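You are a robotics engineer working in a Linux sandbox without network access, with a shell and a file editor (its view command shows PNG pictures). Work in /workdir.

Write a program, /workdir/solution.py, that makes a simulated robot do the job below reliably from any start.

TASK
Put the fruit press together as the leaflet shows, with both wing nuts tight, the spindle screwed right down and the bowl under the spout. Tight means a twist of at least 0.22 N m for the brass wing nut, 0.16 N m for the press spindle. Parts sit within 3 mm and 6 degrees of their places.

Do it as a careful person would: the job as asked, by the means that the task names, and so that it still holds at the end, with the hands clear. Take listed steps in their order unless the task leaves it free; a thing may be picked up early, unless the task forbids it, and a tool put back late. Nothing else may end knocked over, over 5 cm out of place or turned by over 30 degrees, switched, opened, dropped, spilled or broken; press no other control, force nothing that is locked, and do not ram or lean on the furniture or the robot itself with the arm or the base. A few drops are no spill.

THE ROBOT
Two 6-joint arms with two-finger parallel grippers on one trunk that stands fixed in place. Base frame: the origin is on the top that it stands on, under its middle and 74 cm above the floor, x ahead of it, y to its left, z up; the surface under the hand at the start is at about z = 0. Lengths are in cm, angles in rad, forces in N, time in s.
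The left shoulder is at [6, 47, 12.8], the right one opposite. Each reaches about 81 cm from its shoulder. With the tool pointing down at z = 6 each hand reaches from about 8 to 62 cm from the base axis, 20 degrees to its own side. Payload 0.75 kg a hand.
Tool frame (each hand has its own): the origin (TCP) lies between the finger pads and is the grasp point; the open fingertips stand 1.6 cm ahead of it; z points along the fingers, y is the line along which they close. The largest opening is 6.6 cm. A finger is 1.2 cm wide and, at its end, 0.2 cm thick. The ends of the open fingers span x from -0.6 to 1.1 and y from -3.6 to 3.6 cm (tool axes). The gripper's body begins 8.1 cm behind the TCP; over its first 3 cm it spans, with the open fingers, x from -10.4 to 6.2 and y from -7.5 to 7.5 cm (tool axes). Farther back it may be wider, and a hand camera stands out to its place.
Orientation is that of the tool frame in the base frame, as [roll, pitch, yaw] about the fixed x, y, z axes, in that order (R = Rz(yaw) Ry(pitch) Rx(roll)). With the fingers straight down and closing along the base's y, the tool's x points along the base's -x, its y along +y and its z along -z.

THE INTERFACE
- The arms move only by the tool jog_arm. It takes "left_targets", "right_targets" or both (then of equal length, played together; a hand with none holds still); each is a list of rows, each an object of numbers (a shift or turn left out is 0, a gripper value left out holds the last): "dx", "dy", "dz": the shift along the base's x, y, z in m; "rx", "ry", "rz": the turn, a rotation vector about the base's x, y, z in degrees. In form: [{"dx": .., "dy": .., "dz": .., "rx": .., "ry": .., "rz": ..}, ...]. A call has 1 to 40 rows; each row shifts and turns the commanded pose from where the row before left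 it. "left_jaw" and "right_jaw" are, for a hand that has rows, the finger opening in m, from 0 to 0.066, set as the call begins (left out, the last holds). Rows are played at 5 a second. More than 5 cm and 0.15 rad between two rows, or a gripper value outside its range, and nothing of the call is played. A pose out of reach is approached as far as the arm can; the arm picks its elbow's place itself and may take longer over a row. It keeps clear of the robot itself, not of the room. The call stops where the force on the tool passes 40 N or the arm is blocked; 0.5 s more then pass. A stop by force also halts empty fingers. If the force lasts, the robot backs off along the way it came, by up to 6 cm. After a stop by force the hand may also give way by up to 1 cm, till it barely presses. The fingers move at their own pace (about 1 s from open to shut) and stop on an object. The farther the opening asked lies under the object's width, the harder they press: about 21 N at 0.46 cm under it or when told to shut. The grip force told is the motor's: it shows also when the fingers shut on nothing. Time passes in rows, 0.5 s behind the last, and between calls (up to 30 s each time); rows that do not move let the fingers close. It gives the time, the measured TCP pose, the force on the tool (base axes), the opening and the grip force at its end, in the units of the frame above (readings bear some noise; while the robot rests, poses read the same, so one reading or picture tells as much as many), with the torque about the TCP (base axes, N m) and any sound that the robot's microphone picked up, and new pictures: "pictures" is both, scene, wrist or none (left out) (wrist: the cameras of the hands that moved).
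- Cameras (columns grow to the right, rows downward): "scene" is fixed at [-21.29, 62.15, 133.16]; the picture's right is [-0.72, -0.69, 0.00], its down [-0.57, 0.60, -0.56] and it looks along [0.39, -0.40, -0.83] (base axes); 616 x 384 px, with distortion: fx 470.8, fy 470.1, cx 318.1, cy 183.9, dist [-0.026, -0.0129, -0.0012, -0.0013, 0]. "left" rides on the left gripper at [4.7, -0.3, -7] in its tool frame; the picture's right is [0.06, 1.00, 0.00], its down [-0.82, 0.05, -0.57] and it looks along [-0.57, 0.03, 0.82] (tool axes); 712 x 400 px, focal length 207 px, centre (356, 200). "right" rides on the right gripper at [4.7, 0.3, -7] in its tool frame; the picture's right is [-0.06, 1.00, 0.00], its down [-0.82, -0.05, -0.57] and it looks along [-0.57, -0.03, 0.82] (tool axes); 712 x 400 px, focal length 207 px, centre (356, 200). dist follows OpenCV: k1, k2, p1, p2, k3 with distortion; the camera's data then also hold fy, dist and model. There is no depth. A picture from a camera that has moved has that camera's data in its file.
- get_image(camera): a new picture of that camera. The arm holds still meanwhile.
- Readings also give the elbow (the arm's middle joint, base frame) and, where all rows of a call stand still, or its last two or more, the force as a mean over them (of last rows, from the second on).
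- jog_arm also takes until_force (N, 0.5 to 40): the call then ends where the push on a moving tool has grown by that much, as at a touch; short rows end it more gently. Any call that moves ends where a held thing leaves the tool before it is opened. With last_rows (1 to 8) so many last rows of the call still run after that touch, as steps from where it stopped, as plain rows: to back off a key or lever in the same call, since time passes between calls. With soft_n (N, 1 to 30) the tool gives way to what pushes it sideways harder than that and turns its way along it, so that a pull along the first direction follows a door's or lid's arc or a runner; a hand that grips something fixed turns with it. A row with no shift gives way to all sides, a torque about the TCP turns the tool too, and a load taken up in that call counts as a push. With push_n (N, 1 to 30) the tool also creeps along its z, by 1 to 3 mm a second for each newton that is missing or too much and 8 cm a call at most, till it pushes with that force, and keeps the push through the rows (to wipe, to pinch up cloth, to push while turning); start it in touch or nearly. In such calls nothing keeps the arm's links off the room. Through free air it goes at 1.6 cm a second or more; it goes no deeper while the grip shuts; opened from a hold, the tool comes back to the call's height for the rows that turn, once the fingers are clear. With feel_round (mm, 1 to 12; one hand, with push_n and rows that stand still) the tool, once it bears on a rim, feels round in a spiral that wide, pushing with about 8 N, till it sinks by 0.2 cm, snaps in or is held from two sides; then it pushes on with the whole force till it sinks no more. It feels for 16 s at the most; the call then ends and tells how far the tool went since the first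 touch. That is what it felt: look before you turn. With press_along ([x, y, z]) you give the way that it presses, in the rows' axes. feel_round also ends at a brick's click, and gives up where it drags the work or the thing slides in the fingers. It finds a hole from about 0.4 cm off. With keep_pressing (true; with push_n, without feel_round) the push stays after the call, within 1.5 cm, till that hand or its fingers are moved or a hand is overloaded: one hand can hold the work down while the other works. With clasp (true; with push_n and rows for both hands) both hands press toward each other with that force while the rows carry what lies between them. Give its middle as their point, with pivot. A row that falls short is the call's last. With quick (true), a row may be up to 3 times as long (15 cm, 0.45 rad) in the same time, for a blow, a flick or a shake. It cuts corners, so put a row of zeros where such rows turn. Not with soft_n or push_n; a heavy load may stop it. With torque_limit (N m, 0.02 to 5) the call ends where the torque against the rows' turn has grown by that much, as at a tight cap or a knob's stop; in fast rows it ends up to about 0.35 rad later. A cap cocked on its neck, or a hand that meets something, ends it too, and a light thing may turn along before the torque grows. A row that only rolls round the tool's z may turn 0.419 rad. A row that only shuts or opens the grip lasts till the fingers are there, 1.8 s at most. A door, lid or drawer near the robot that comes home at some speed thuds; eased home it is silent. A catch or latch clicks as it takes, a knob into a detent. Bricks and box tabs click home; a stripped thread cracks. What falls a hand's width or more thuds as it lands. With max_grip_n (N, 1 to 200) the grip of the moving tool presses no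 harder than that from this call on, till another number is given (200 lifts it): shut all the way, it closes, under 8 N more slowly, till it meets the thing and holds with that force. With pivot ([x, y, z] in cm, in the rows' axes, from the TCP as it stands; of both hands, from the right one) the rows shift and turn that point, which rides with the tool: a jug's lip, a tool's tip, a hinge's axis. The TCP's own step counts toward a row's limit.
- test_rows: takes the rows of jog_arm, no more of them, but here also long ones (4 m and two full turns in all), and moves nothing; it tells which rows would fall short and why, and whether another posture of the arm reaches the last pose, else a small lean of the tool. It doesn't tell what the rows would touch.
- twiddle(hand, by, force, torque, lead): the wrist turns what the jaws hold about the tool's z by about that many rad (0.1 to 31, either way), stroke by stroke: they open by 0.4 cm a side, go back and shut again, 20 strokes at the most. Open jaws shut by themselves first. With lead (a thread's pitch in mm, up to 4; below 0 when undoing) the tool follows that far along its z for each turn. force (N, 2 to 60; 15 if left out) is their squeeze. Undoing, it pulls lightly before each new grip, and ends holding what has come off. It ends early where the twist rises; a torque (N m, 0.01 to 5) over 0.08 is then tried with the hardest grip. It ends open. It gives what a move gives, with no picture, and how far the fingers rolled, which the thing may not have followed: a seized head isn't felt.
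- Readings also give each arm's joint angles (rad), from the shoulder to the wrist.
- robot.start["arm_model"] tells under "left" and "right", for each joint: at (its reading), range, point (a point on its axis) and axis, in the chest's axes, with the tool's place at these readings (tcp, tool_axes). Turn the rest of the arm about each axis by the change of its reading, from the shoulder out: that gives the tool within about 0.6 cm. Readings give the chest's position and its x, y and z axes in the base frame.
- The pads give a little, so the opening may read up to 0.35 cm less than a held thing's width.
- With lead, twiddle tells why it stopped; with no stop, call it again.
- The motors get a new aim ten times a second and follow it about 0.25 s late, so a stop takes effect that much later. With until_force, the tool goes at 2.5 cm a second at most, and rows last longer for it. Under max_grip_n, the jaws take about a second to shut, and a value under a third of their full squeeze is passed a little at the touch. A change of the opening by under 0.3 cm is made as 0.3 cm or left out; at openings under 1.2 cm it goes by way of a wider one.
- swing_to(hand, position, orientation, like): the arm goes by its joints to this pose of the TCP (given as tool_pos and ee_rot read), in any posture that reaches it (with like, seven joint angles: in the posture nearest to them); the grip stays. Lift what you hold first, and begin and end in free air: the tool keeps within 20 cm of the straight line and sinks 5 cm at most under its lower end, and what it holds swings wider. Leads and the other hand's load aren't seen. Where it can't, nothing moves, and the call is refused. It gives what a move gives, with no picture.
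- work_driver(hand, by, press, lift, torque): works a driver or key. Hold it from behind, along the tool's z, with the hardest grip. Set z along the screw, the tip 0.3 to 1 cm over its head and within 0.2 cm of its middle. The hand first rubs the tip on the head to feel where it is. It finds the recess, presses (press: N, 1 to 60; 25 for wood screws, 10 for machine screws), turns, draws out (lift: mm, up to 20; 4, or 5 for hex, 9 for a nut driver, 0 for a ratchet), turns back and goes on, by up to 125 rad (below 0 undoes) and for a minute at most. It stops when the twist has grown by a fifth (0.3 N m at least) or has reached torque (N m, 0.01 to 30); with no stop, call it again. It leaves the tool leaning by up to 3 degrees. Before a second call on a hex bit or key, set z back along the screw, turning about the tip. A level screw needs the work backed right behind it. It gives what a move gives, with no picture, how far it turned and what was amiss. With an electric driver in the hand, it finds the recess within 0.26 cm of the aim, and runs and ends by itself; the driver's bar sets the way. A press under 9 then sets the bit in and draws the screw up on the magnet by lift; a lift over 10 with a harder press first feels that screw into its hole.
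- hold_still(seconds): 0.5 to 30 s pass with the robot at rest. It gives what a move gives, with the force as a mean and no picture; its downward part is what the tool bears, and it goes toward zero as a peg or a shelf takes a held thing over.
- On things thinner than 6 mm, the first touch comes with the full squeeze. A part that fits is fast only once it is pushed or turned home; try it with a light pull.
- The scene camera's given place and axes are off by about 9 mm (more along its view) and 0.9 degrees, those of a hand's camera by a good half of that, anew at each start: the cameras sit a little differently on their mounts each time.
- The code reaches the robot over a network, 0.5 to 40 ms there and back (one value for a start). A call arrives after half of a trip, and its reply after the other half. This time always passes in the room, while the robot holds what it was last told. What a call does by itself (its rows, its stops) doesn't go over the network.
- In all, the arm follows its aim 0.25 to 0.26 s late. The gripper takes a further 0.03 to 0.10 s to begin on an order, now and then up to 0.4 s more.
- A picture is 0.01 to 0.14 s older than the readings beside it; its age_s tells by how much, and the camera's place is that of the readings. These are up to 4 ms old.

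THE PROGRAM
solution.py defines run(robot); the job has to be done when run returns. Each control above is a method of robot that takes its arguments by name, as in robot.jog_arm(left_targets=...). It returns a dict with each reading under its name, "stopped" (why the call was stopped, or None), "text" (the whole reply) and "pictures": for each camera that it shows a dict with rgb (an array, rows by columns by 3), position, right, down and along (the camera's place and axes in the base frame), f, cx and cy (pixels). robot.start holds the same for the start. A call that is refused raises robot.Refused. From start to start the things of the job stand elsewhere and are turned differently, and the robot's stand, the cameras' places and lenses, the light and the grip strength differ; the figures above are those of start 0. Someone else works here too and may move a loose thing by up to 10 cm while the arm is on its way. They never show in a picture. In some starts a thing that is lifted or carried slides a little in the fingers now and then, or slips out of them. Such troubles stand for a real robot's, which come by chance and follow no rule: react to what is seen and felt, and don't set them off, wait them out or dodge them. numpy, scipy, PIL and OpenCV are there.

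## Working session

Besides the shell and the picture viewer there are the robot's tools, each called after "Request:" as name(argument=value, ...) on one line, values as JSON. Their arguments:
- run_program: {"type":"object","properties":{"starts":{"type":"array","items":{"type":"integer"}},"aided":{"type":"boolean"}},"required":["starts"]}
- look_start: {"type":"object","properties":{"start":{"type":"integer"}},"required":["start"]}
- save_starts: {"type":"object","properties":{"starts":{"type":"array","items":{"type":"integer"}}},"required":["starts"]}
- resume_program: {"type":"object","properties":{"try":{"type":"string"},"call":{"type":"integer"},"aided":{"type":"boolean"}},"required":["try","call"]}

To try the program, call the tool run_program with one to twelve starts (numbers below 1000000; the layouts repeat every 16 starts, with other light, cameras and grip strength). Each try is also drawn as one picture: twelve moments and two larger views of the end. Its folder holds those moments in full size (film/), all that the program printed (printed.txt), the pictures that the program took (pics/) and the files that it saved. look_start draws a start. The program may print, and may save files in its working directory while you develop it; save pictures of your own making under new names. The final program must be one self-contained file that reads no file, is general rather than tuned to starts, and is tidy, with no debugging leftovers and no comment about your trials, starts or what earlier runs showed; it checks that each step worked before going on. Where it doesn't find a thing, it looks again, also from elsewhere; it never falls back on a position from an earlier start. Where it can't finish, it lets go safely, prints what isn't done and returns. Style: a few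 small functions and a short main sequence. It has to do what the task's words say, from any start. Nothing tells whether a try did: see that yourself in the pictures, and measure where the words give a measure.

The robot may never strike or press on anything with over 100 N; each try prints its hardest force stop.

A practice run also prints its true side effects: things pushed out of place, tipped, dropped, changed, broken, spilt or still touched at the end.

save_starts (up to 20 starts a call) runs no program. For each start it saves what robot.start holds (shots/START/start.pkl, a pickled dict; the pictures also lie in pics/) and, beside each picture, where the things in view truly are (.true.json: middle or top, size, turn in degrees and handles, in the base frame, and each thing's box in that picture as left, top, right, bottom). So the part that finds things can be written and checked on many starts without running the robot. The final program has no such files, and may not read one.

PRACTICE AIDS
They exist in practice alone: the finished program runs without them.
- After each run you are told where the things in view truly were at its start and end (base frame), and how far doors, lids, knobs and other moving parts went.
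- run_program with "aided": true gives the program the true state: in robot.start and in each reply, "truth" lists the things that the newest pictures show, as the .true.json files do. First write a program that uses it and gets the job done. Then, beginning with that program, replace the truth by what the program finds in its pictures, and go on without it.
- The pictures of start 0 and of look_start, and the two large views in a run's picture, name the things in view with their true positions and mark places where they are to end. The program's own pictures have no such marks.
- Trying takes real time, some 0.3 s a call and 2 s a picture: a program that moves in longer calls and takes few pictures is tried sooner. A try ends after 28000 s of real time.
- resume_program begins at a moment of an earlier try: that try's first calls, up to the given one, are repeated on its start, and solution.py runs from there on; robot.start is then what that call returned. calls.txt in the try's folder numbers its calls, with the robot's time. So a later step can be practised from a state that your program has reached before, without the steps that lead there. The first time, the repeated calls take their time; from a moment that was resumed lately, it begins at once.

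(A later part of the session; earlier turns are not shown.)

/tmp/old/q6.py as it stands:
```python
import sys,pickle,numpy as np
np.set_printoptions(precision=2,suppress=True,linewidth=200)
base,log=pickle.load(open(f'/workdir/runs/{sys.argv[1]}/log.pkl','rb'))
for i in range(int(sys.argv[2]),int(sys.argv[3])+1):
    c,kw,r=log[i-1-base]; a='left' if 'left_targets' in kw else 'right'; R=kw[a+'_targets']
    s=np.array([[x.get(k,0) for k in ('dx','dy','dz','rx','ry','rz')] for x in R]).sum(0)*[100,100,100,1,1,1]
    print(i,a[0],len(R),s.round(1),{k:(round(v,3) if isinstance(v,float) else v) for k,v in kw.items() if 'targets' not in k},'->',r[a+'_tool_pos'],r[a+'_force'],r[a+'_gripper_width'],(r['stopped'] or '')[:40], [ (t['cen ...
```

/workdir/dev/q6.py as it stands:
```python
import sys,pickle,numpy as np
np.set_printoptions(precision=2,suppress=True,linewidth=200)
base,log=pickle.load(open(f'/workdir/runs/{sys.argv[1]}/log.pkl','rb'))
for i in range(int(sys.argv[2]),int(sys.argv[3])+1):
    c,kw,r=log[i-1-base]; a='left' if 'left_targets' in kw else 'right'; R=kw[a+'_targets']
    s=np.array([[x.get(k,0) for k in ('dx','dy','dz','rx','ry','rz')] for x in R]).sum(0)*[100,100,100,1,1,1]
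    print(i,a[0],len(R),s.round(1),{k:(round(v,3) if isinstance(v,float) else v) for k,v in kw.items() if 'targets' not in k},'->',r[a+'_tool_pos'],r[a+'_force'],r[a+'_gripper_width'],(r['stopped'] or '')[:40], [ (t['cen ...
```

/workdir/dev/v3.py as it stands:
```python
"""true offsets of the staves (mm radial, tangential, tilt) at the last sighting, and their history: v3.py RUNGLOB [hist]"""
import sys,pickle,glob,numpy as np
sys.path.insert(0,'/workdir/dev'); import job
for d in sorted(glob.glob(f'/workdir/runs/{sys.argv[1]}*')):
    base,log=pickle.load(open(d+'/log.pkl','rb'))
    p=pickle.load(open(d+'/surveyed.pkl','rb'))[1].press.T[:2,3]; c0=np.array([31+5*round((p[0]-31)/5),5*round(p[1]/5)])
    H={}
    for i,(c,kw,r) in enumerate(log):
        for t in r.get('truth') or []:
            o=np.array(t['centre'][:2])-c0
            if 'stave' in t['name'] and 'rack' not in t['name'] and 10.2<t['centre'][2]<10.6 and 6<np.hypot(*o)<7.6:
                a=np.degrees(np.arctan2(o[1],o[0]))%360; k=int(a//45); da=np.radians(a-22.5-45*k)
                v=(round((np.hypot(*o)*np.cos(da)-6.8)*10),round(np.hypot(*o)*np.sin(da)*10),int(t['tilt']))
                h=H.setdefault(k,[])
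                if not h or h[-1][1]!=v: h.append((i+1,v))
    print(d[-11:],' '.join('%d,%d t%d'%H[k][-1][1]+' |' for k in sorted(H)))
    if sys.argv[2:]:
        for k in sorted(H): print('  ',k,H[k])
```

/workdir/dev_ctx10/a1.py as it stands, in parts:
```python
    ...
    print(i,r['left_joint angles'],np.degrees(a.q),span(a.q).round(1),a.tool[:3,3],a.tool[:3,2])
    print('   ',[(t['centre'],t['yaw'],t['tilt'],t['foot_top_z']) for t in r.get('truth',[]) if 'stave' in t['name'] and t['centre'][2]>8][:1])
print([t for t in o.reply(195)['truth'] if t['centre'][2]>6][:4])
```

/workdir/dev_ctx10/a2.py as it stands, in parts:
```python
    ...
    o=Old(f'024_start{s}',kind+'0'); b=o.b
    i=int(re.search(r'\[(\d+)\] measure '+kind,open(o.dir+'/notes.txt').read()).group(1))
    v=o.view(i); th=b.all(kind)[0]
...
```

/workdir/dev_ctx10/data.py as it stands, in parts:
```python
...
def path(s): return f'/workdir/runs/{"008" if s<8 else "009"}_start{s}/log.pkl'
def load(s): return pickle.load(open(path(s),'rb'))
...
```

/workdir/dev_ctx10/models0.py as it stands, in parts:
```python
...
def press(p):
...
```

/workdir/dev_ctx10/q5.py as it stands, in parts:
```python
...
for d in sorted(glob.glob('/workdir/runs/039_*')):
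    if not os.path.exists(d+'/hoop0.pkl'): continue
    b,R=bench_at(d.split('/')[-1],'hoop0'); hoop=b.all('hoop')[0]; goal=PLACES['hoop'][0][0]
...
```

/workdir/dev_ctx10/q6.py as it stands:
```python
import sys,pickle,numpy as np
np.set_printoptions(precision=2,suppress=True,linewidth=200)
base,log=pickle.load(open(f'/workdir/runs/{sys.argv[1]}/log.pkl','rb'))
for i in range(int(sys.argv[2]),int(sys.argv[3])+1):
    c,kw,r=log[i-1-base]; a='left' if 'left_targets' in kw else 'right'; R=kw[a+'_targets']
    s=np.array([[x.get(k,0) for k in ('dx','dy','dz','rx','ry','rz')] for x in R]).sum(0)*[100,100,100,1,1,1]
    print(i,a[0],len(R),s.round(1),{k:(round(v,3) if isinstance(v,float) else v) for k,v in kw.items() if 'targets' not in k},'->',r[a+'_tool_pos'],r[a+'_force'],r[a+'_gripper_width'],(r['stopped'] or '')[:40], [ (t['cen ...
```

```bash
cd /workdir/dev; python q6.py 045_start83 368 375 hoop 2>&1 | cut -c1-260; cat > v4.py <<'EOF'
"""fingertip height over the stave tops when the hoop is let go: v4.py RUNGLOB"""
from replay import *
import re,sys
for d in sorted(glob.glob(f'/workdir/runs/{sys.argv[1]}*')):
    if not os.path.exists(d+'/hoop0.pkl'): continue
    base,log=pickle.load(open(d+'/log.pkl','rb')); b=pickle.load(open(d+'/hoop0.pkl','rb'))[1]
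    L=open(d+'/notes.txt').read().split('\n'); i=[k for k,l in enumerate(L) if 'measure hoop' in l][0]
    low=[l for l in L[:i] if '] lower' in l][-1]; n=int(low[1:low.index(']')]); pl=[l for l in L[:i] if 'PLAN hoop' in l][-1]
    arm=[a for a in b.arms if a.name in pl][0]; b.link.reply=log[n-1][2]; T=inv(b.press.T)@arm.tool; w=arm.width
    tips=put(T,np.r_[FINGER_TIP+[0,w/2,0],(FINGER_TIP+[0,w/2,0])*[1,-1,1]])
    r=np.hypot(*tips[:,:2].T); inner=tips[r<r.mean()]
    b.link.reply=log[n][2]; T2=inv(b.press.T)@arm.tool
    print(d[-7:],arm.name[0],'ang %d'%(np.degrees(np.arctan2(*inner.mean(0)[1::-1]))%360),'r %.2f zmin %.2f'%(np.hypot(*inner.mean(0)[:2]),inner[:,2].min()),'open dz %.2f'%(T2-T)[2,3],re.sub(r'\s+',' ',low[low.index(']')+11:]),'|',L[i].split('T')[-1])
EOF
python v4.py 04[245]
```

```text
368 l 1 [0 0 0 0 0 0] {'pictures': 'wrist'} -> [38.1, 16.71, 18.21] [2.9, -4.7, -1.5] 1.1  [([40.9, 10.0, 16.0], 1)]
369 l 3 [-0.3 -0.3 -0.6 -0.3 -0.4  0.5] {} -> [38.02, 16.65, 17.69] [3.6, -3.9, -1.4] 1.1  [([40.9, 10.0, 15.6], 1)]
370 l 3 [ 0.1 -0.1  0.  -0.2 -0.2 -0. ] {} -> [38.1, 16.6, 17.67] [3.2, -3.2, -1.3] 1.1  [([41.0, 9.9, 15.6], 1)]
371 l 7 [ 0.2  0.1 -1.6  0.3  1.1  0.5] {} -> [38.05, 16.52, 17.05] [0.4, -0.7, -1.1] 1.1  [([40.9, 9.9, 15.0], 0)]
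372 l 5 [0 0 0 0 0 0] {'left_jaw': 0.028} -> [38.1, 16.47, 17.05] [1.8, -1.3, 0.6] 2.81  [([41.0, 9.9, 13.9], 0)]
373 l 8 [-0.6 -0.5  4.  -1.4 -1.2 -1.1] {} -> [37.8, 16.39, 20.15] [-0.8, 1.0, -2.7] 2.81  [([41.0, 9.9, 13.9], 0)]
374 l 1 [0 0 0 0 0 0] {'pictures': 'wrist'} -> [37.8, 16.38, 20.17] [-0.3, -0.6, -2.0] 2.81  [([41.0, 9.9, 13.9], 0)]
375 l 14 [-13.1  32.2   9.    5.2   5.8 -23.6] {} -> [24.8, 48.23, 30.72] [1.7, -0.5, 2.8] 2.81  [([41.0, 9.9, 13.9], 0)]
start48 r ang 200 r 6.58 zmin 14.74 open dz -0.06  [ 0.3 0.3 8.8 0.1 0.1 -0. ] [-0.3 0.3 -0.2] T [ 0. 0. 14.7] y112 t0 f13.8 |  [ 0.1  0.  13.9] y112 t0 f13.0
start49 l ang 67 r 6.82 zmin 14.84 open dz 0.01  [ 0.4 1.4 8.5 0.1 -0.2 0. ] [ 1.4 -1.5 -1.7] T [ 0.1 0.1 14.7] y-22 t1 f13.6 |  [ 0.1  0.1 13.9] y-22 t0 f13.0
start50 l ang 23 r 6.59 zmin 14.58 open dz 0.07  [-0.4 -0.1 8.7 -0.1 -0.1 -0.1] [ 2.6 -2.8 0.3] T [-0.1 0. 14.7] y113 t1 f13.7 |  [-0.1  0.  13.9] y112 t0 f13.0
start51 l ang 113 r 6.71 zmin 15.02 open dz -0.01  [-0.8 -0.3 10.1 -0.4 -0. -0.1] [ 0.6 -0.3 -1.5] T [-0.1 -0.1 14.9] y157 t0 f14.0 |  [-0.1  0.  13.9] y157 t0 f13.0
start53 l ang 158 r 6.78 zmin 15.19 open dz -0.00  [-2. -1.1 8.9 -0.1 0.1 -0.6] [ 0.8 -1.2 -0.9] T [-0.2 -0.1 14.8] y67 t1 f13.8 |  [-0.1 -0.1 13.9] y67 t0 f13.0
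start55 l ang 201 r 6.55 zmin 14.82 open dz 0.01  [-0.1 2.8 9.4 0. -0.1 0.3] [-0.9 0.8 -3.6] T [ 0. 0.3 14.8] y-157 t0 f13.9 |  [ 0.   0.2 13.9] y-157 t0 f13.0
start56 r ang 290 r 6.67 zmin 14.82 open dz -0.12  [-2.4 -0.7 8.7 0. 0.4 0.1] [-0.1 0.9 -0.9] T [-0.3 -0.1 14.6] y-23 t1 f13.6 |  [-0.3  0.  13.9] y-23 t0 f13.0
start60 l ang 157 r 6.90 zmin 14.68 open dz 0.04  [-1.4 1.1 7.5 -0. 0. 0.3] [ 1.7 -2.4 -2.1] T [-0.2 0.1 14.5] y158 t1 f13.6 |  [-0.2  0.1 13.9] y157 t0 f13.0
start61 l ang 20 r 6.89 zmin 14.67 open dz 0.08  [ 2.5 -0.8 7.3 -0.3 -0.3 0.2] [ 3.7 -4.5 -2.2] T [ 0.2 -0.1 14.6] y158 t1 f13.6 |  [ 0.2 -0.1 13.9] y158 t0 f13.0
start62 l ang 67 r 6.66 zmin 15.31 open dz -0.12  [ 0.2 -0.3 10.5 -0.3 -0. 0.3] [ 2.1 -1.1 -1.6] T [ 0. -0.1 14.9] y68 t0 f14.0 |  [ 0.  -0.1 13.9] y68 t0 f13.0
start63 l ang 69 r 6.78 zmin 14.69 open dz -0.01  [-1.7 1.6 7.6 0.2 -0.1 -0.2] [ 2.2 -1.9 -0.4] T [-0.2 0.1 14.5] y157 t1 f13.6 |  [-0.1  0.  13.9] y157 t0 f13.0
start64 r ang 294 r 6.66 zmin 14.74 open dz 0.06  [ 0.8 0.3 7.4 0.1 -0.1 -0.2] [ 2.9 2.2 -1.8] T [ 0.1 0. 14.6] y157 t1 f13.6 |  [ 0.1  0.1 13.9] y157 t0 f13.0
start65 l ang 68 r 6.68 zmin 14.70 open dz 0.02  [-0.5 0.3 8.1 -0.1 0. -0.1] [ 2.5 -2.3 -1.4] T [ 0. 0. 14.6] y-23 t1 f13.6 |  [-0.1  0.  13.9] y-23 t0 f13.0
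start66 l ang 22 r 6.70 zmin 14.69 open dz 0.02  [0.1 0.4 5.4 0.1 0.2 0.1] [ 0. 0.1 -3. ] T [ 0. 0.1 14.3] y113 t1 f13.4 |  [ 0.   0.1 13.9] y113 t0 f13.0
start67 l ang 114 r 6.77 zmin 14.81 open dz -0.03  [-2.1 0.3 8.8 -0.4 -0. -0. ] [ 0. 0.2 -1. ] T [-0.2 0. 14.7] y157 t0 f13.9 |  [-0.2  0.  13.9] y157 t0 f13.0
start68 l ang 157 r 6.87 zmin 14.56 open dz 0.01  [-0.5 1.4 6.1 0.1 -0. -0.1] [ 1.8 -3.3 0. ] T [ 0. 0.1 14.4] y112 t0 f13.5 |  [-0.1  0.1 13.9] y112 t0 f13.0
start69 l ang 157 r 6.77 zmin 14.70 open dz 0.19  [-1.2 1. 4.4 0.5 0. -0.1] [ 3.4 -4.9 -1.3] T [-0.1 0.1 14.2] y22 t1 f13.3 |  [-0.1  0.1 13.9] y22 t0 f13.0
start70 l ang 67 r 6.53 zmin 14.94 open dz -0.02  [-1.5 -0.9 10.4 -0.2 -0.1 -0.2] [ 0.8 -1.6 -1.5] T [-0.2 -0.1 14.8] y-68 t1 f13.9 |  [-0.2 -0.1 13.9] y-68 t0 f13.0
start72 r ang 292 r 6.79 zmin 14.92 open dz -0.02  [ 0.1 -1.2 9. -0. 0.3 -0.2] [ 1.2 0.5 -1.4] T [ 0. -0.1 14.7] y-23 t1 f13.7 |  [ 0.  -0.1 13.9] y-23 t0 f13.0
start73 l ang 158 r 6.79 zmin 14.77 open dz 0.15  [-0. 0.6 6.4 -0.1 -0. 0.2] [ 4.3 -6.5 1.2] T [ 0. 0. 14.4] y23 t1 f13.5 |  [ 0.   0.  13.9] y23 t0 f13.0
start74 l ang 158 r 6.66 zmin 14.65 open dz 0.29  [ 0.1 0.1 7.9 0. -0. -0. ] [ 3.7 -7.1 -1.5] T [ 0. 0. 14.6] y-22 t0 f13.8 |  [ 0.   0.  13.9] y-22 t0 f13.0
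start75 l ang 66 r 6.58 zmin 15.10 open dz -0.04  [-0.3 -0.5 8.5 -0.1 -0.2 -0.4] [ 0. -1.1 -0.4] T [ 0. -0.1 14.6] y-158 t1 f13.6 |  [-0.1 -0.1 13.9] y-158 t0 f13.0
start76 l ang 155 r 6.66 zmin 14.74 open dz 0.02  [ 1.2 1.4 7.3 0.2 -0.2 -0.1] [ 2.8 -3.8 -1.3] T [ 0.1 0.2 14.6] y-158 t0 f13.7 |  [ 0.1  0.2 13.9] y-158 t0 f13.0
start80 r ang 203 r 6.69 zmin 14.73 open dz -0.03  [ 0.1 0.2 8.6 0.1 -0. 0.2] [ 0.6 -0.1 -1.1] T [ 0. 0. 14.7] y-157 t0 f13.9 |  [ 0.   0.  13.9] y-157 t0 f13.0
start81 l ang 69 r 6.64 zmin 14.57 open dz -0.03  [-0.9 0.1 7.2 0.1 0.1 0.3] [ 1.7 -4. 0.6] T [-0.1 0. 14.5] y-22 t1 f13.6 |  [ 0.   0.2 13.9] y-22 t0 f13.0
start82 l ang 21 r 6.52 zmin 15.11 open dz 0.10  [-1.1 0.4 10.8 -0.1 0.1 -0.2] [ 5.4 -4.5 -1.1] T [-0.1 0. 14.9] y112 t0 f14.0 |  [-0.1  0.  13.9] y112 t0 f13.0
start83 l ang 112 r 6.59 zmin 15.47 open dz -0.00  [-0.5 -0.9 11.3 -0.1 -0.5 -0.1] [ 0.4 -0.7 -1.1] T [-0.1 -0.1 15. ] y157 t0 f14.1 |  [ 0.  -0.1 13.9] y157 t0 f13.0
start84 l ang 157 r 6.84 zmin 14.81 open dz -0.01  [-0.8 1. 8.7 0.2 -0.2 0. ] [ 0.7 -1.6 -1.9] T [ 0. 0.1 14.7] y-22 t0 f13.8 |  [ 0.   0.  13.9] y-22 t0 f13.0
start85 l ang 157 r 6.27 zmin 14.75 open dz 0.14  [ 3.2 -1.2 5.8 0. -0.2 0.2] [ 3.4 -3.9 -1.3] T [ 0.3 -0.1 14.4] y23 t0 f13.5 |  [ 0.4 -0.1 13.9] y23 t0 f13.0
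start86 l ang 66 r 6.77 zmin 14.95 open dz 0.36  [ 0.5 1.3 8.5 0.1 -0. 0.1] [ 4.7 -2.6 -1.7] T [ 0. 0.1 14.7] y-67 t0 f13.8 |  [ 0.   0.1 13.9] y-67 t0 f13.0
start87 l ang 67 r 6.73 zmin 14.71 open dz -0.00  [-0.8 0.6 7.4 -0. -0. -0. ] [ 1. 0.1 -1.8] T [-0.1 0.1 14.5] y-157 t1 f13.6 |  [-0.1  0.  13.9] y-157 t0 f13.0
start88 r ang 292 r 6.80 zmin 14.70 open dz 0.51  [-0.7 -1.2 6.1 -0.3 0.1 0.1] [ 5.2 4. -1.1] T [ 0. -0.1 14.4] y-23 t1 f13.4 |  [ 0.  -0.1 13.9] y-23 t0 f13.0
start89 l ang 157 r 6.68 zmin 14.59 open dz 0.02  [ 1. 0.3 8. -0.3 -0.2 0. ] [ 3.4 -4. -0.6] T [ 0.1 0. 14.6] y22 t1 f13.6 |  [-0.2  0.2 13.9] y23 t0 f13.0
start90 l ang 158 r 6.72 zmin 14.50 open dz -0.00  [-0.2 0.8 6.6 0. 0. 0.2] [ 0.2 -1.6 -0.3] T [ 0. 0.1 14.5] y-22 t0 f13.6 |  [ 0.   0.1 13.9] y-22 t0 f13.0
start91 l ang 66 r 6.76 zmin 14.76 open dz -0.02  [0.1 0.1 8.8 0.1 0.1 0.1] [ 3. -3.3 -1.7] T [ 0. 0. 14.7] y-157 t1 f13.7 |  [ 0.   0.  13.9] y-157 t0 f13.0
```

```bash
cd /workdir; python - <<'EOF'
import cv2
a=cv2.imread('runs/045_start83/o/0374.jpg'); b=cv2.imread('runs/045_start83/o/0368.jpg')
print(a.shape)
import numpy as np
cv2.imwrite('v/a.png',np.vstack([a[:,134:934],b[100:500,134:934]]))
EOF
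```

```text
(600, 1068, 3)
```

View /workdir/v/a.png

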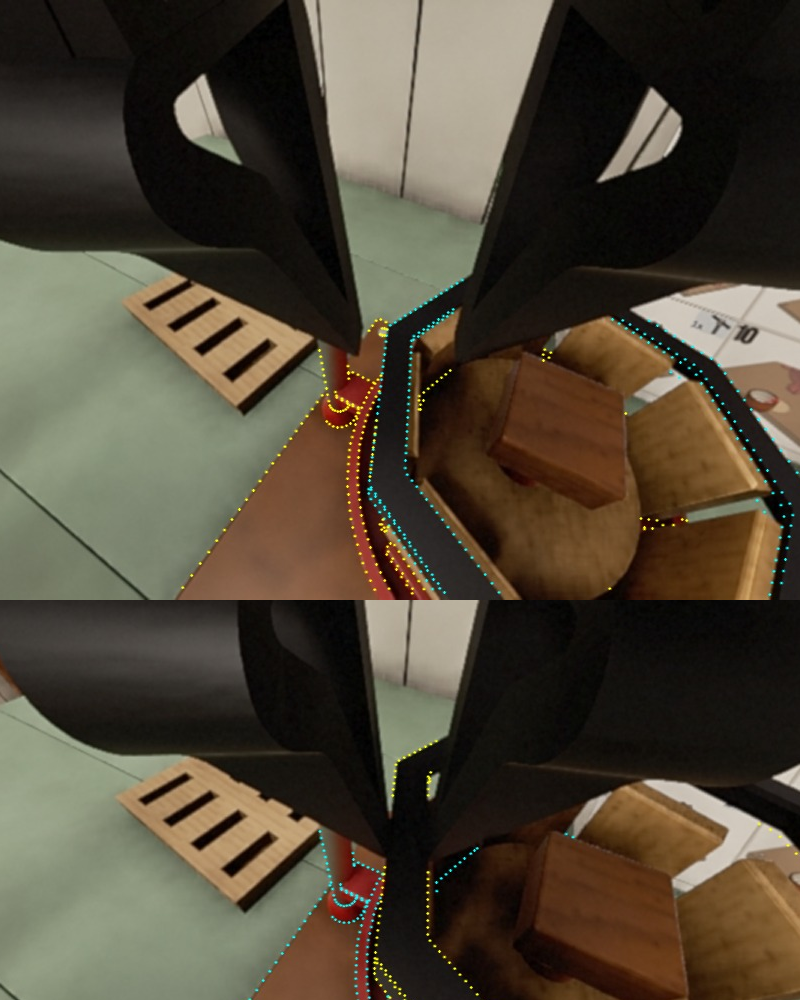

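```bash
cd /workdir/dev; cat > v5.py <<'EOF'
"""staves and hoop just before and after the hoop is let go: v5.py RUNGLOB"""
import sys,pickle,glob,os,re,numpy as np
sys.path.insert(0,'/workdir/dev'); import job
for d in sorted(glob.glob(f'/workdir/runs/{sys.argv[1]}*')):
    if not os.path.exists(d+'/hoop0.pkl') or not os.path.exists(d+'/surveyed.pkl'): continue
    base,log=pickle.load(open(d+'/log.pkl','rb'))
    p=pickle.load(open(d+'/surveyed.pkl','rb'))[1].press.T[:2,3]; c0=np.array([31+5*round((p[0]-31)/5),5*round(p[1]/5)])
    L=open(d+'/notes.txt').read().split('\n'); i=[k for k,l in enumerate(L) if 'measure hoop' in l][0]
    low=[l for l in L[:i] if '] lower' in l][-1]; n=int(low[1:low.index(']')])
    def st(r):
        out=[]
        for t in r.get('truth') or []:
            o=np.array(t['centre'][:2])-c0
            if 'stave' in t['name'] and 10.2<t['centre'][2]<10.6 and 6<np.hypot(*o)<7.6 and t['tilt']>=2: out.append('%d:t%d'%(np.degrees(np.arctan2(o[1],o[0]))%360//45,t['tilt']))
            if 'hoop' in t['name']: out.append('H%.0f,%.0f f%.1f t%d'%(*o*10,t['foot_top_z'][0],t['tilt']))
        return ' '.join(out)
    a,b=st(log[n-1][2]),st(log[n+2][2])
    if ':t' in a+b or len(sys.argv)>2: print(d[-11:],a,' -> ',b,' => ',st(log[-1][2]))
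    else: print('.',end='')
EOF
python v5.py 0[34]
```

```text
031_start10 3:t4 2:t3 H-1,1 f13.6 t1  ->  3:t2 2:t2 H-1,0 f13.0 t0  =>  3:t2 2:t2 H-1,1 f13.0 t0
./031_start7 4:t2 3:t2 H-2,2 f13.8 t0  ->  H-2,1 f13.0 t0  =>  H-2,1 f13.0 t0
/031_start8 H0,0 f13.5 t1  ->  6:t2 H0,1 f13.0 t0  =>  6:t2 H0,1 f13.0 t0
.037_start11 H0,-1 f13.8 t0  ->  3:t2 2:t6 H1,-2 f13.0 t0  =>  
037_start12 H1,1 f13.9 t2  ->  5:t2 3:t2 H1,1 f13.0 t0  =>  5:t2 3:t2 H1,1 f13.0 t0
037_start13 H2,-2 f13.6 t1  ->  0:t2 H2,-1 f13.0 t0  =>  0:t2 H2,-1 f13.0 t0
..039_start18 6:t180 H-2,0 f13.8 t1  ->  6:t180 1:t2 H-1,-1 f13.0 t0  =>  6:t180 1:t2 H-1,-1 f13.0 t0
.039_start25 H0,0 f13.6 t0  ->  6:t2 H-1,3 f13.0 t0  =>  6:t2 H-1,3 f13.0 t0
.....039_start31 H0,0 f13.5 t1  ->  5:t2 H1,2 f13.0 t0  =>  5:t2 H1,2 f13.0 t0
....041_start24 H-2,0 f13.7 t1  ->  6:t3 H-2,0 f13.0 t0  =>  6:t2 H0,0 f13.0 t0
.041_start42 H0,0 f13.8 t0  ->  7:t4 H-4,1 f13.0 t0  =>  3:t3 H0,-1 f13.0 t0
...................044_start70 H-2,-1 f13.9 t1  ->  0:t2 1:t2 H-2,-1 f13.0 t0  =>  H0,0 f13.0 t0
......045_start81 H-1,0 f13.6 t1  ->  5:t2 H0,2 f13.0 t0  =>  2:t3 H0,-1 f13.0 t0
045_start82 H-1,0 f14.0 t0  ->  0:t2 H-1,0 f13.0 t0  =>  0:t2 H-1,0 f13.0 t0
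045_start83 H-1,-1 f14.1 t0  ->  1:t6 H0,-1 f13.0 t0  =>  1:t6 H0,-1 f13.0 t0
.045_start85 3:t2 H3,-1 f13.5 t0  ->  3:t2 4:t2 H4,-1 f13.0 t0  =>  7:t2 H1,0 f13.0 t0
...045_start89 H1,0 f13.6 t1  ->  7:t3 H-2,2 f13.0 t0  =>  3:t3 H2,0 f13.0 t0
..
```

```bash
cd /workdir/dev; python v4.py 037_start11; python v4.py 041_start42; python v4.py 041_start24;  grep -n "measure hoop" /workdir/runs/037_start11/notes.txt; python v3.py 037_start11 h; python v3.py 041_start42 h | tail -9; sed -n 1,200p eye.py | grep -n "^def \|^class \|^    def " ; grep -n -A32 "^def fit(" sight.py; grep -n -A12 "^def best_fit" sight.py;  grep -n -A16 "^def evidence" sight.py
```

```text
start11 l ang 111 r 6.53 zmin 14.57 open dz -0.04  [ 0.4 -1.4 7.4 -0.2 -0.1 0.1] [ 0.8 -2.8 6.3] T [ 0. -0.1 14.6] y-157 t0 f13.8 |  [ 0.1 -0.2 13.9] y-157 t0 f13.0
start42 l ang 156 r 6.72 zmin 14.56 open dz -0.01  [-0.3 -0.2 8.5 -0.1 -0. -0. ] [ 3.8 -5.3 1.1] T [ 0. 0. 14.7] y-22 t0 f13.8 |  [-0.4  0.1 13.9] y-22 t0 f13.0
start24 r ang 289 r 6.70 zmin 14.62 open dz -0.00  [-1.4 -0.3 9.5 -0.1 -0. 0.4] [1.4 3.3 5.2] T [-0.2 0. 14.8] y-22 t1 f13.7 |  [-0.2  0.  13.9] y-22 t0 f13.0
303:[499] measure hoop 0.57 [ 0.06 -0.18 13.01] 22.48 0.27 T [ 0.1 -0.2 13.9] y-157 t0 f13.0
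037_start11 0,0 t0 | 0,0 t0 | -3,-1 t6 | -1,0 t2 | 0,0 t0 | 0,0 t0 | -1,0 t1 | 1,-1 t0 |
   0 [(311, (1, 1, 2)), (312, (0, 0, 0))]
   1 [(259, (-1, 0, 1)), (260, (0, 0, 0)), (497, (-1, 0, 1)), (498, (0, 0, 0))]
   2 [(393, (1, -1, 1)), (394, (0, 0, 0)), (496, (-1, -1, 1)), (497, (-4, 0, 7)), (498, (-3, -1, 6))]
   3 [(284, (1, -2, 2)), (285, (0, 0, 0)), (497, (-2, 0, 3)), (498, (-1, 0, 2))]
   4 [(435, (1, -1, 2)), (436, (0, 0, 0))]
   5 [(224, (0, 0, 1)), (225, (0, 0, 0))]
   6 [(160, (0, 0, 0)), (497, (-1, 0, 0)), (498, (-1, 0, 1))]
   7 [(189, (1, -1, 0))]
041_start42 -1,0 t0 | 0,0 t0 | 1,1 t0 | -2,0 t3 | 1,1 t0 | 1,-1 t0 | 0,0 t0 | 0,0 t0 |
   0 [(207, (-1, 0, 0)), (459, (-2, 1, 1)), (472, (-1, 0, 0))]
   1 [(184, (0, 0, 0))]
   2 [(236, (0, 0, 1)), (237, (1, 1, 0))]
   3 [(333, (1, 0, 0)), (334, (0, 0, 0)), (450, (0, 1, 1)), (459, (1, 0, 0)), (472, (0, 1, 2)), (483, (-1, 1, 3)), (484, (-2, 0, 3))]
   4 [(306, (1, -1, 2)), (307, (1, 1, 0)), (450, (-1, 0, 1)), (459, (1, 1, 0))]
   5 [(383, (0, 0, 0)), (384, (1, -1, 0))]
   6 [(276, (0, 0, 0)), (459, (-1, 0, 1)), (472, (0, 0, 0))]
   7 [(431, (0, 0, 0)), (459, (-2, 0, 4)), (472, (-1, 0, 2)), (483, (0, 0, 0))]
9:def pose(p=(0, 0, 0), R=None):
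17:def turn(axis, deg):
21:def at(x=0.0, y=0.0, z=0.0, yaw=0.0):
25:def inv(T):
29:def put(T, pts):
33:def nudge(d):
38:def step_of(T):
42:def unit(v):
46:def yaw_of(T):
55:def ngon(r, n, z, phase=0.0):
60:def solid(low, high, stuff, T=None, smooth=False, hollow=False, body=True, rims=(1, 1), seams=True):
77:def box(sx, sy, z0, z1, stuff, T=None, **kw):
82:def rod(r0, r1, z0, z1, stuff, T=None, n=24, **kw):
86:def ring(r_in, r_out, z0, z1, stuff, n=24, phase=0.0, T=None, smooth=True, rims=(1, 1)):
96:class Shape:
97:    def __init__(self, parts):
109:    def cast(self, eye, rays):
140:def chance_table():
151:class View:
154:    def __init__(self, picture):
165:    def tints(self):
170:    def paint(self, green):
175:    def chance(self, uv, stuff=slice(None)):
179:    def pixels(self, pts):
186:    def rays(self, uv):
192:    def shows(self, uv, margin=3):
197:    def without(self, bodies, above):
150:def fit(views, shape, T, sigma, others=(), pivot=None, reaches=(8, 5, 3, 3)):
151-    """A pose refined within sigma (along and about the axes of pivot), and the share of its edges that were seen."""
152-    pivot = pose(put(T, shape.corners.mean(0))) if pivot is None else pivot
153-    cameras, rest = [view.T for view in views], inv(pivot) @ T
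154-
155-    def terms(x):
156-        moved = pivot @ nudge(x) @ rest
157-        return [(view, camera, shape, moved, [TABLE, *others]) for view, camera in zip(views, cameras)]
158-
159-    x, tally = adjust(terms, np.zeros(6), sigma, reaches)
160-    return pivot @ nudge(x) @ rest, tally[:, 1].sum() / (tally[:, 0].sum() + 3)
161-
162-
163-def best_fit(views, shape, guesses, sigma, others, reaches=(8, 5, 3, 3)):
164-    return max((fit(views, shape, T, sigma, others, reaches=reaches) for T in guesses), key=lambda found: found[1])
165-
166-
167-def evidence(views, shape, T, others):
168-    """How much more (-1 to 1) the colours suit a thing at T than what would show there without it."""
169-    total, count = 0.0, 0.0
170-    for view in views:
171-        corners = np.clip(view.pixels(put(T, shape.corners)), 0, view.size)
172-        uv = np.stack(np.meshgrid(*np.linspace(corners.min(0), corners.max(0), 30).T), -1).reshape(-1, 2)
173-        uv = uv[view.shows(uv)]
174-        (near, own), (far, behind) = (view.cast(bodies, view.rays(uv)) for bodies in ([(shape, T)], [TABLE, *others]))
175-        k = (near < far) & (own != behind)
176-        total += (view.chance(uv[k], own[k]) - view.chance(uv[k], behind[k])).sum()
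177-        count += k.sum() + 0.1 * (near < far).sum()
178-    return total / (count + 20)
179-
180-
181-def believed(views, kind, T, support, others):
182-    """Whether edges and colours bear out a thing at T. Metal mirrors what is near, so clear edges will do for it."""
163:def best_fit(views, shape, guesses, sigma, others, reaches=(8, 5, 3, 3)):
164-    return max((fit(views, shape, T, sigma, others, reaches=reaches) for T in guesses), key=lambda found: found[1])
165-
166-
167-def evidence(views, shape, T, others):
168-    """How much more (-1 to 1) the colours suit a thing at T than what would show there without it."""
169-    total, count = 0.0, 0.0
170-    for view in views:
171-        corners = np.clip(view.pixels(put(T, shape.corners)), 0, view.size)
172-        uv = np.stack(np.meshgrid(*np.linspace(corners.min(0), corners.max(0), 30).T), -1).reshape(-1, 2)
173-        uv = uv[view.shows(uv)]
174-        (near, own), (far, behind) = (view.cast(bodies, view.rays(uv)) for bodies in ([(shape, T)], [TABLE, *others]))
175-        k = (near < far) & (own != behind)
167:def evidence(views, shape, T, others):
168-    """How much more (-1 to 1) the colours suit a thing at T than what would show there without it."""
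169-    total, count = 0.0, 0.0
170-    for view in views:
171-        corners = np.clip(view.pixels(put(T, shape.corners)), 0, view.size)
172-        uv = np.stack(np.meshgrid(*np.linspace(corners.min(0), corners.max(0), 30).T), -1).reshape(-1, 2)
173-        uv = uv[view.shows(uv)]
174-        (near, own), (far, behind) = (view.cast(bodies, view.rays(uv)) for bodies in ([(shape, T)], [TABLE, *others]))
175-        k = (near < far) & (own != behind)
176-        total += (view.chance(uv[k], own[k]) - view.chance(uv[k], behind[k])).sum()
177-        count += k.sum() + 0.1 * (near < far).sum()
178-    return total / (count + 20)
179-
180-
181-def believed(views, kind, T, support, others):
182-    """Whether edges and colours bear out a thing at T. Metal mirrors what is near, so clear edges will do for it."""
183-    return kind in METAL and support > 0.45 or support > 0.32 and evidence(views, SHAPES[kind], T, others) > 0.22
```

```bash
cd /workdir/dev; awk -F'[][]' '$2>=515 && $2<=566' /workdir/runs/045_start84/notes.txt | grep -v "\] press\|travel" | cut -c1-170; echo; awk -F'[][]' '$2>=872 && $2<=882' /workdir/runs/045_start81/notes.txt | grep -v "\] press\|travel"| cut -c1-190;  echo; awk -F'[][]' '$2>=946 && $2<=975' /workdir/runs/045_start91/notes.txt | grep -v "\] press\|travel"| cut -c1-190; grep -h "eased" /workdir/runs/045_*/notes.txt | cut -d' ' -f3- | tr '\n' ';'
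```

```text
[515] eased 0.01 [ 0.7 -0.1  1.3]
[518] measure nut 0.6 [ -0.03 -11.84  18.53] 174.8 0.97 T [  0.  -11.8  19.7] y-5 t0 f18.6
[518] KEPT nut_in0
[520] measure nut 0.62 [ -0.08 -11.87  18.48] 174.56 0.75 T [  0.  -11.8  19.7] y-5 t0 f18.6
[526] fork 0 [-0.   0.1 -0.3  0.   0.2  0.2] -132.06 0.1
[527] turned 179.92 [-0.9 -1.5  5. ] [-2.1 -0.6 -2.6] [0.06, -0.05, 0.05] 2.14
[532] measure nut 0.63 [ -0.04 -11.88  18.44] -5.74 0.31 T [  0.  -11.8  19.6] y174 t0 f18.6
[538] fork 0 [-0.1 -0.6  3.   0.2 -0.1  0.1] -131.68 0.28
[539] turned 179.59 [-0.2 -8.2  9.9] [-2.7 -4.1  1.4] [-0.07, 0.1, 0.12] 2.14
[542] MISHAP fork stuck [  0.4  -9.   11.4   2.8   3.7 151.8] [-12.  -12.4 -18.5]
[545] MISHAP fork stuck [  10.2   -9.3   14.    -6.9   -4.2 -162.9] [-12.6 -14.5 -26. ]
[548] MISHAP fork stuck [  17.9   -2.3   13.5   -8.4    0.1 -117.4] [ -5.2  -5.7 -27.9]
[550] measure nut 0.61 [ -0.05 -11.86  18.36] -30.27 0.41 T [  0.  -11.8  19.6] y150 t0 f18.6
[557] fork 0 [-0.7 -0.4  0.  -0.1  0.  -0.3] -106.68 0.5
[558] turned 180.36 [-2.4 -0.6  5. ] [-0.7 -1.6 -2.5] [0.08, -0.09, 0.08] 2.21
[563] measure nut 0.63 [  0.01 -11.82  18.33] 149.7 0.19 T [  0.  -11.8  19.6] y-30 t0 f18.5

[876] hover [-0.7 -0.4  2.2  0.3  0.8  0.1] 
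[877] lower -0.15 [ 0.  -0.6  3.2  0.7 -0.3 -0. ] [0.3 0.3 2.1] 
[878] !! '' stopped in row 3 (right hand): the force on the tool passed its limit at 40 N (the readings are from after the stop); the commanded pose is now the measured one []
[878] MISHAP stopped in row 3 (right hand): the force on the tool passed its limit at 40 N (the readings are from after the stop); the commanded pose is now the measured one 
[881] SLID [0.43 0.47 0.48 0.41] [-1.1 -0.1  3.6  0.1 -6.2 -0.7] 

[946] held [0.62 0.59 0.23 0.52] [ 0.  -0.   0.   0.1 -0.  -0. ] 
[951] hover [ 0.3 -0.1 -3.3  0.   0.7 -0.1] 
[952] lower -0.15 [ 0.4 -0.4 -0.  -0.2 -0.1  0. ] [1.4 1.9 0.9] 
[953] lower -0.15 [ 0.3 -0.3  0.   0.3 -0.1 -0.1] [1.  0.6 2.1] 
[954] !! '' stopped in row 2 (right hand): the force on the tool passed its limit at 40 N (the readings are from after the stop); the commanded pose is now the measured one []
[956] caught 0.49 [-0.6 -3.8 -3.1]
[958] SLID [0.31 0.57 0.24 0.52] [ 0.6  0.3 -0.4 -0.1  3.8 -6.7] 
[962] hover [-0.2 -0.2  0.4  0.  -0.2  0. ] 
[963] lower -0.15 [-0.5 -1.9  1.1 -0.1 -0.3  0.1] [ 0.3  1.4 -0.7] 
[964] lower -0.15 [ 0.1 -0.1  1.8  0.3 -0.2 -0.1] [-1.2 -4.8 -2.5] 
[967] caught 0.3 [-0.4 -5.3 -1.6]
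[968] caught 0.51 [-1.4 -4.9 -2.3]
[970] SLID [0.34 0.57 0.25 0.51] [ 0.7  0.3  0.8 -0.4  1.1 -7. ] 
[974] hover [-0.4 -0.2  0.   0.5 -1.8  0.4] 
[975] lower -0.15 [ 0.5 -1.1  1.3  0.6 -0.2  0.2] [-0.8 -5.5 -1.1] 
0.01 [3.7 4.9 0.1];0.03 [-2.2 -1.8  5.9];0.02 [-2.8  1.8  2.5];0.01 [ -3.2  -4.7 -12.9];0.01 [1.4 2.4 5.3];0.02 [-2.6  1.8  4.3];0.02 [1.5 1.  3.5];0.04 [-2.6  2.7 -0.9];0.05 [-0.2 -1.9  0.4];-0.02 [2.2 2.8 3.3];0.02 [0.6 0.  2. ];0.01 [-2.5  0.9  5.4];0.01 [ 0.7 -0.1  1.3];0.01 [ 0.3 -1.8  4.8];0.01 [-2.   0.9  4.4];0.01 [1.7 0.6 3.6];-0.01 [-0.7 -0.3  4.1];0.02 [-1.3 -3.1 -1.2];0.03 [ 0.4 -0.3  5.3];0.14 [ 2.5 -3.6 -2. ];-0.01 [1.7 1.5 5.5];-0.0 [-0.6 -1.5  4.9];-0.0 [ 3.2 -3.5  7.2];-0.01 [0.7 0.9 6. ];0.01 [2.1 3.3 5. ];0.02 [ 3.8  0.8 -5.4];0.02 [-3.2 -1.6  2.4];0.01 [5.3 5.  2.9];0.02 [ 2.1 -1.6  2.3];0.01 [-1.   1.4  5.7];0.01 [2.6 3.5 5.4];0.0 [-2.2  0.7 -9.9];-0.0 [  0.8   2.5 -11. ];0.0 [1.  1.8 7.1];0.0 [-0.5  2.2  4.9];0.03 [-0.8  3.9  1.5];
```

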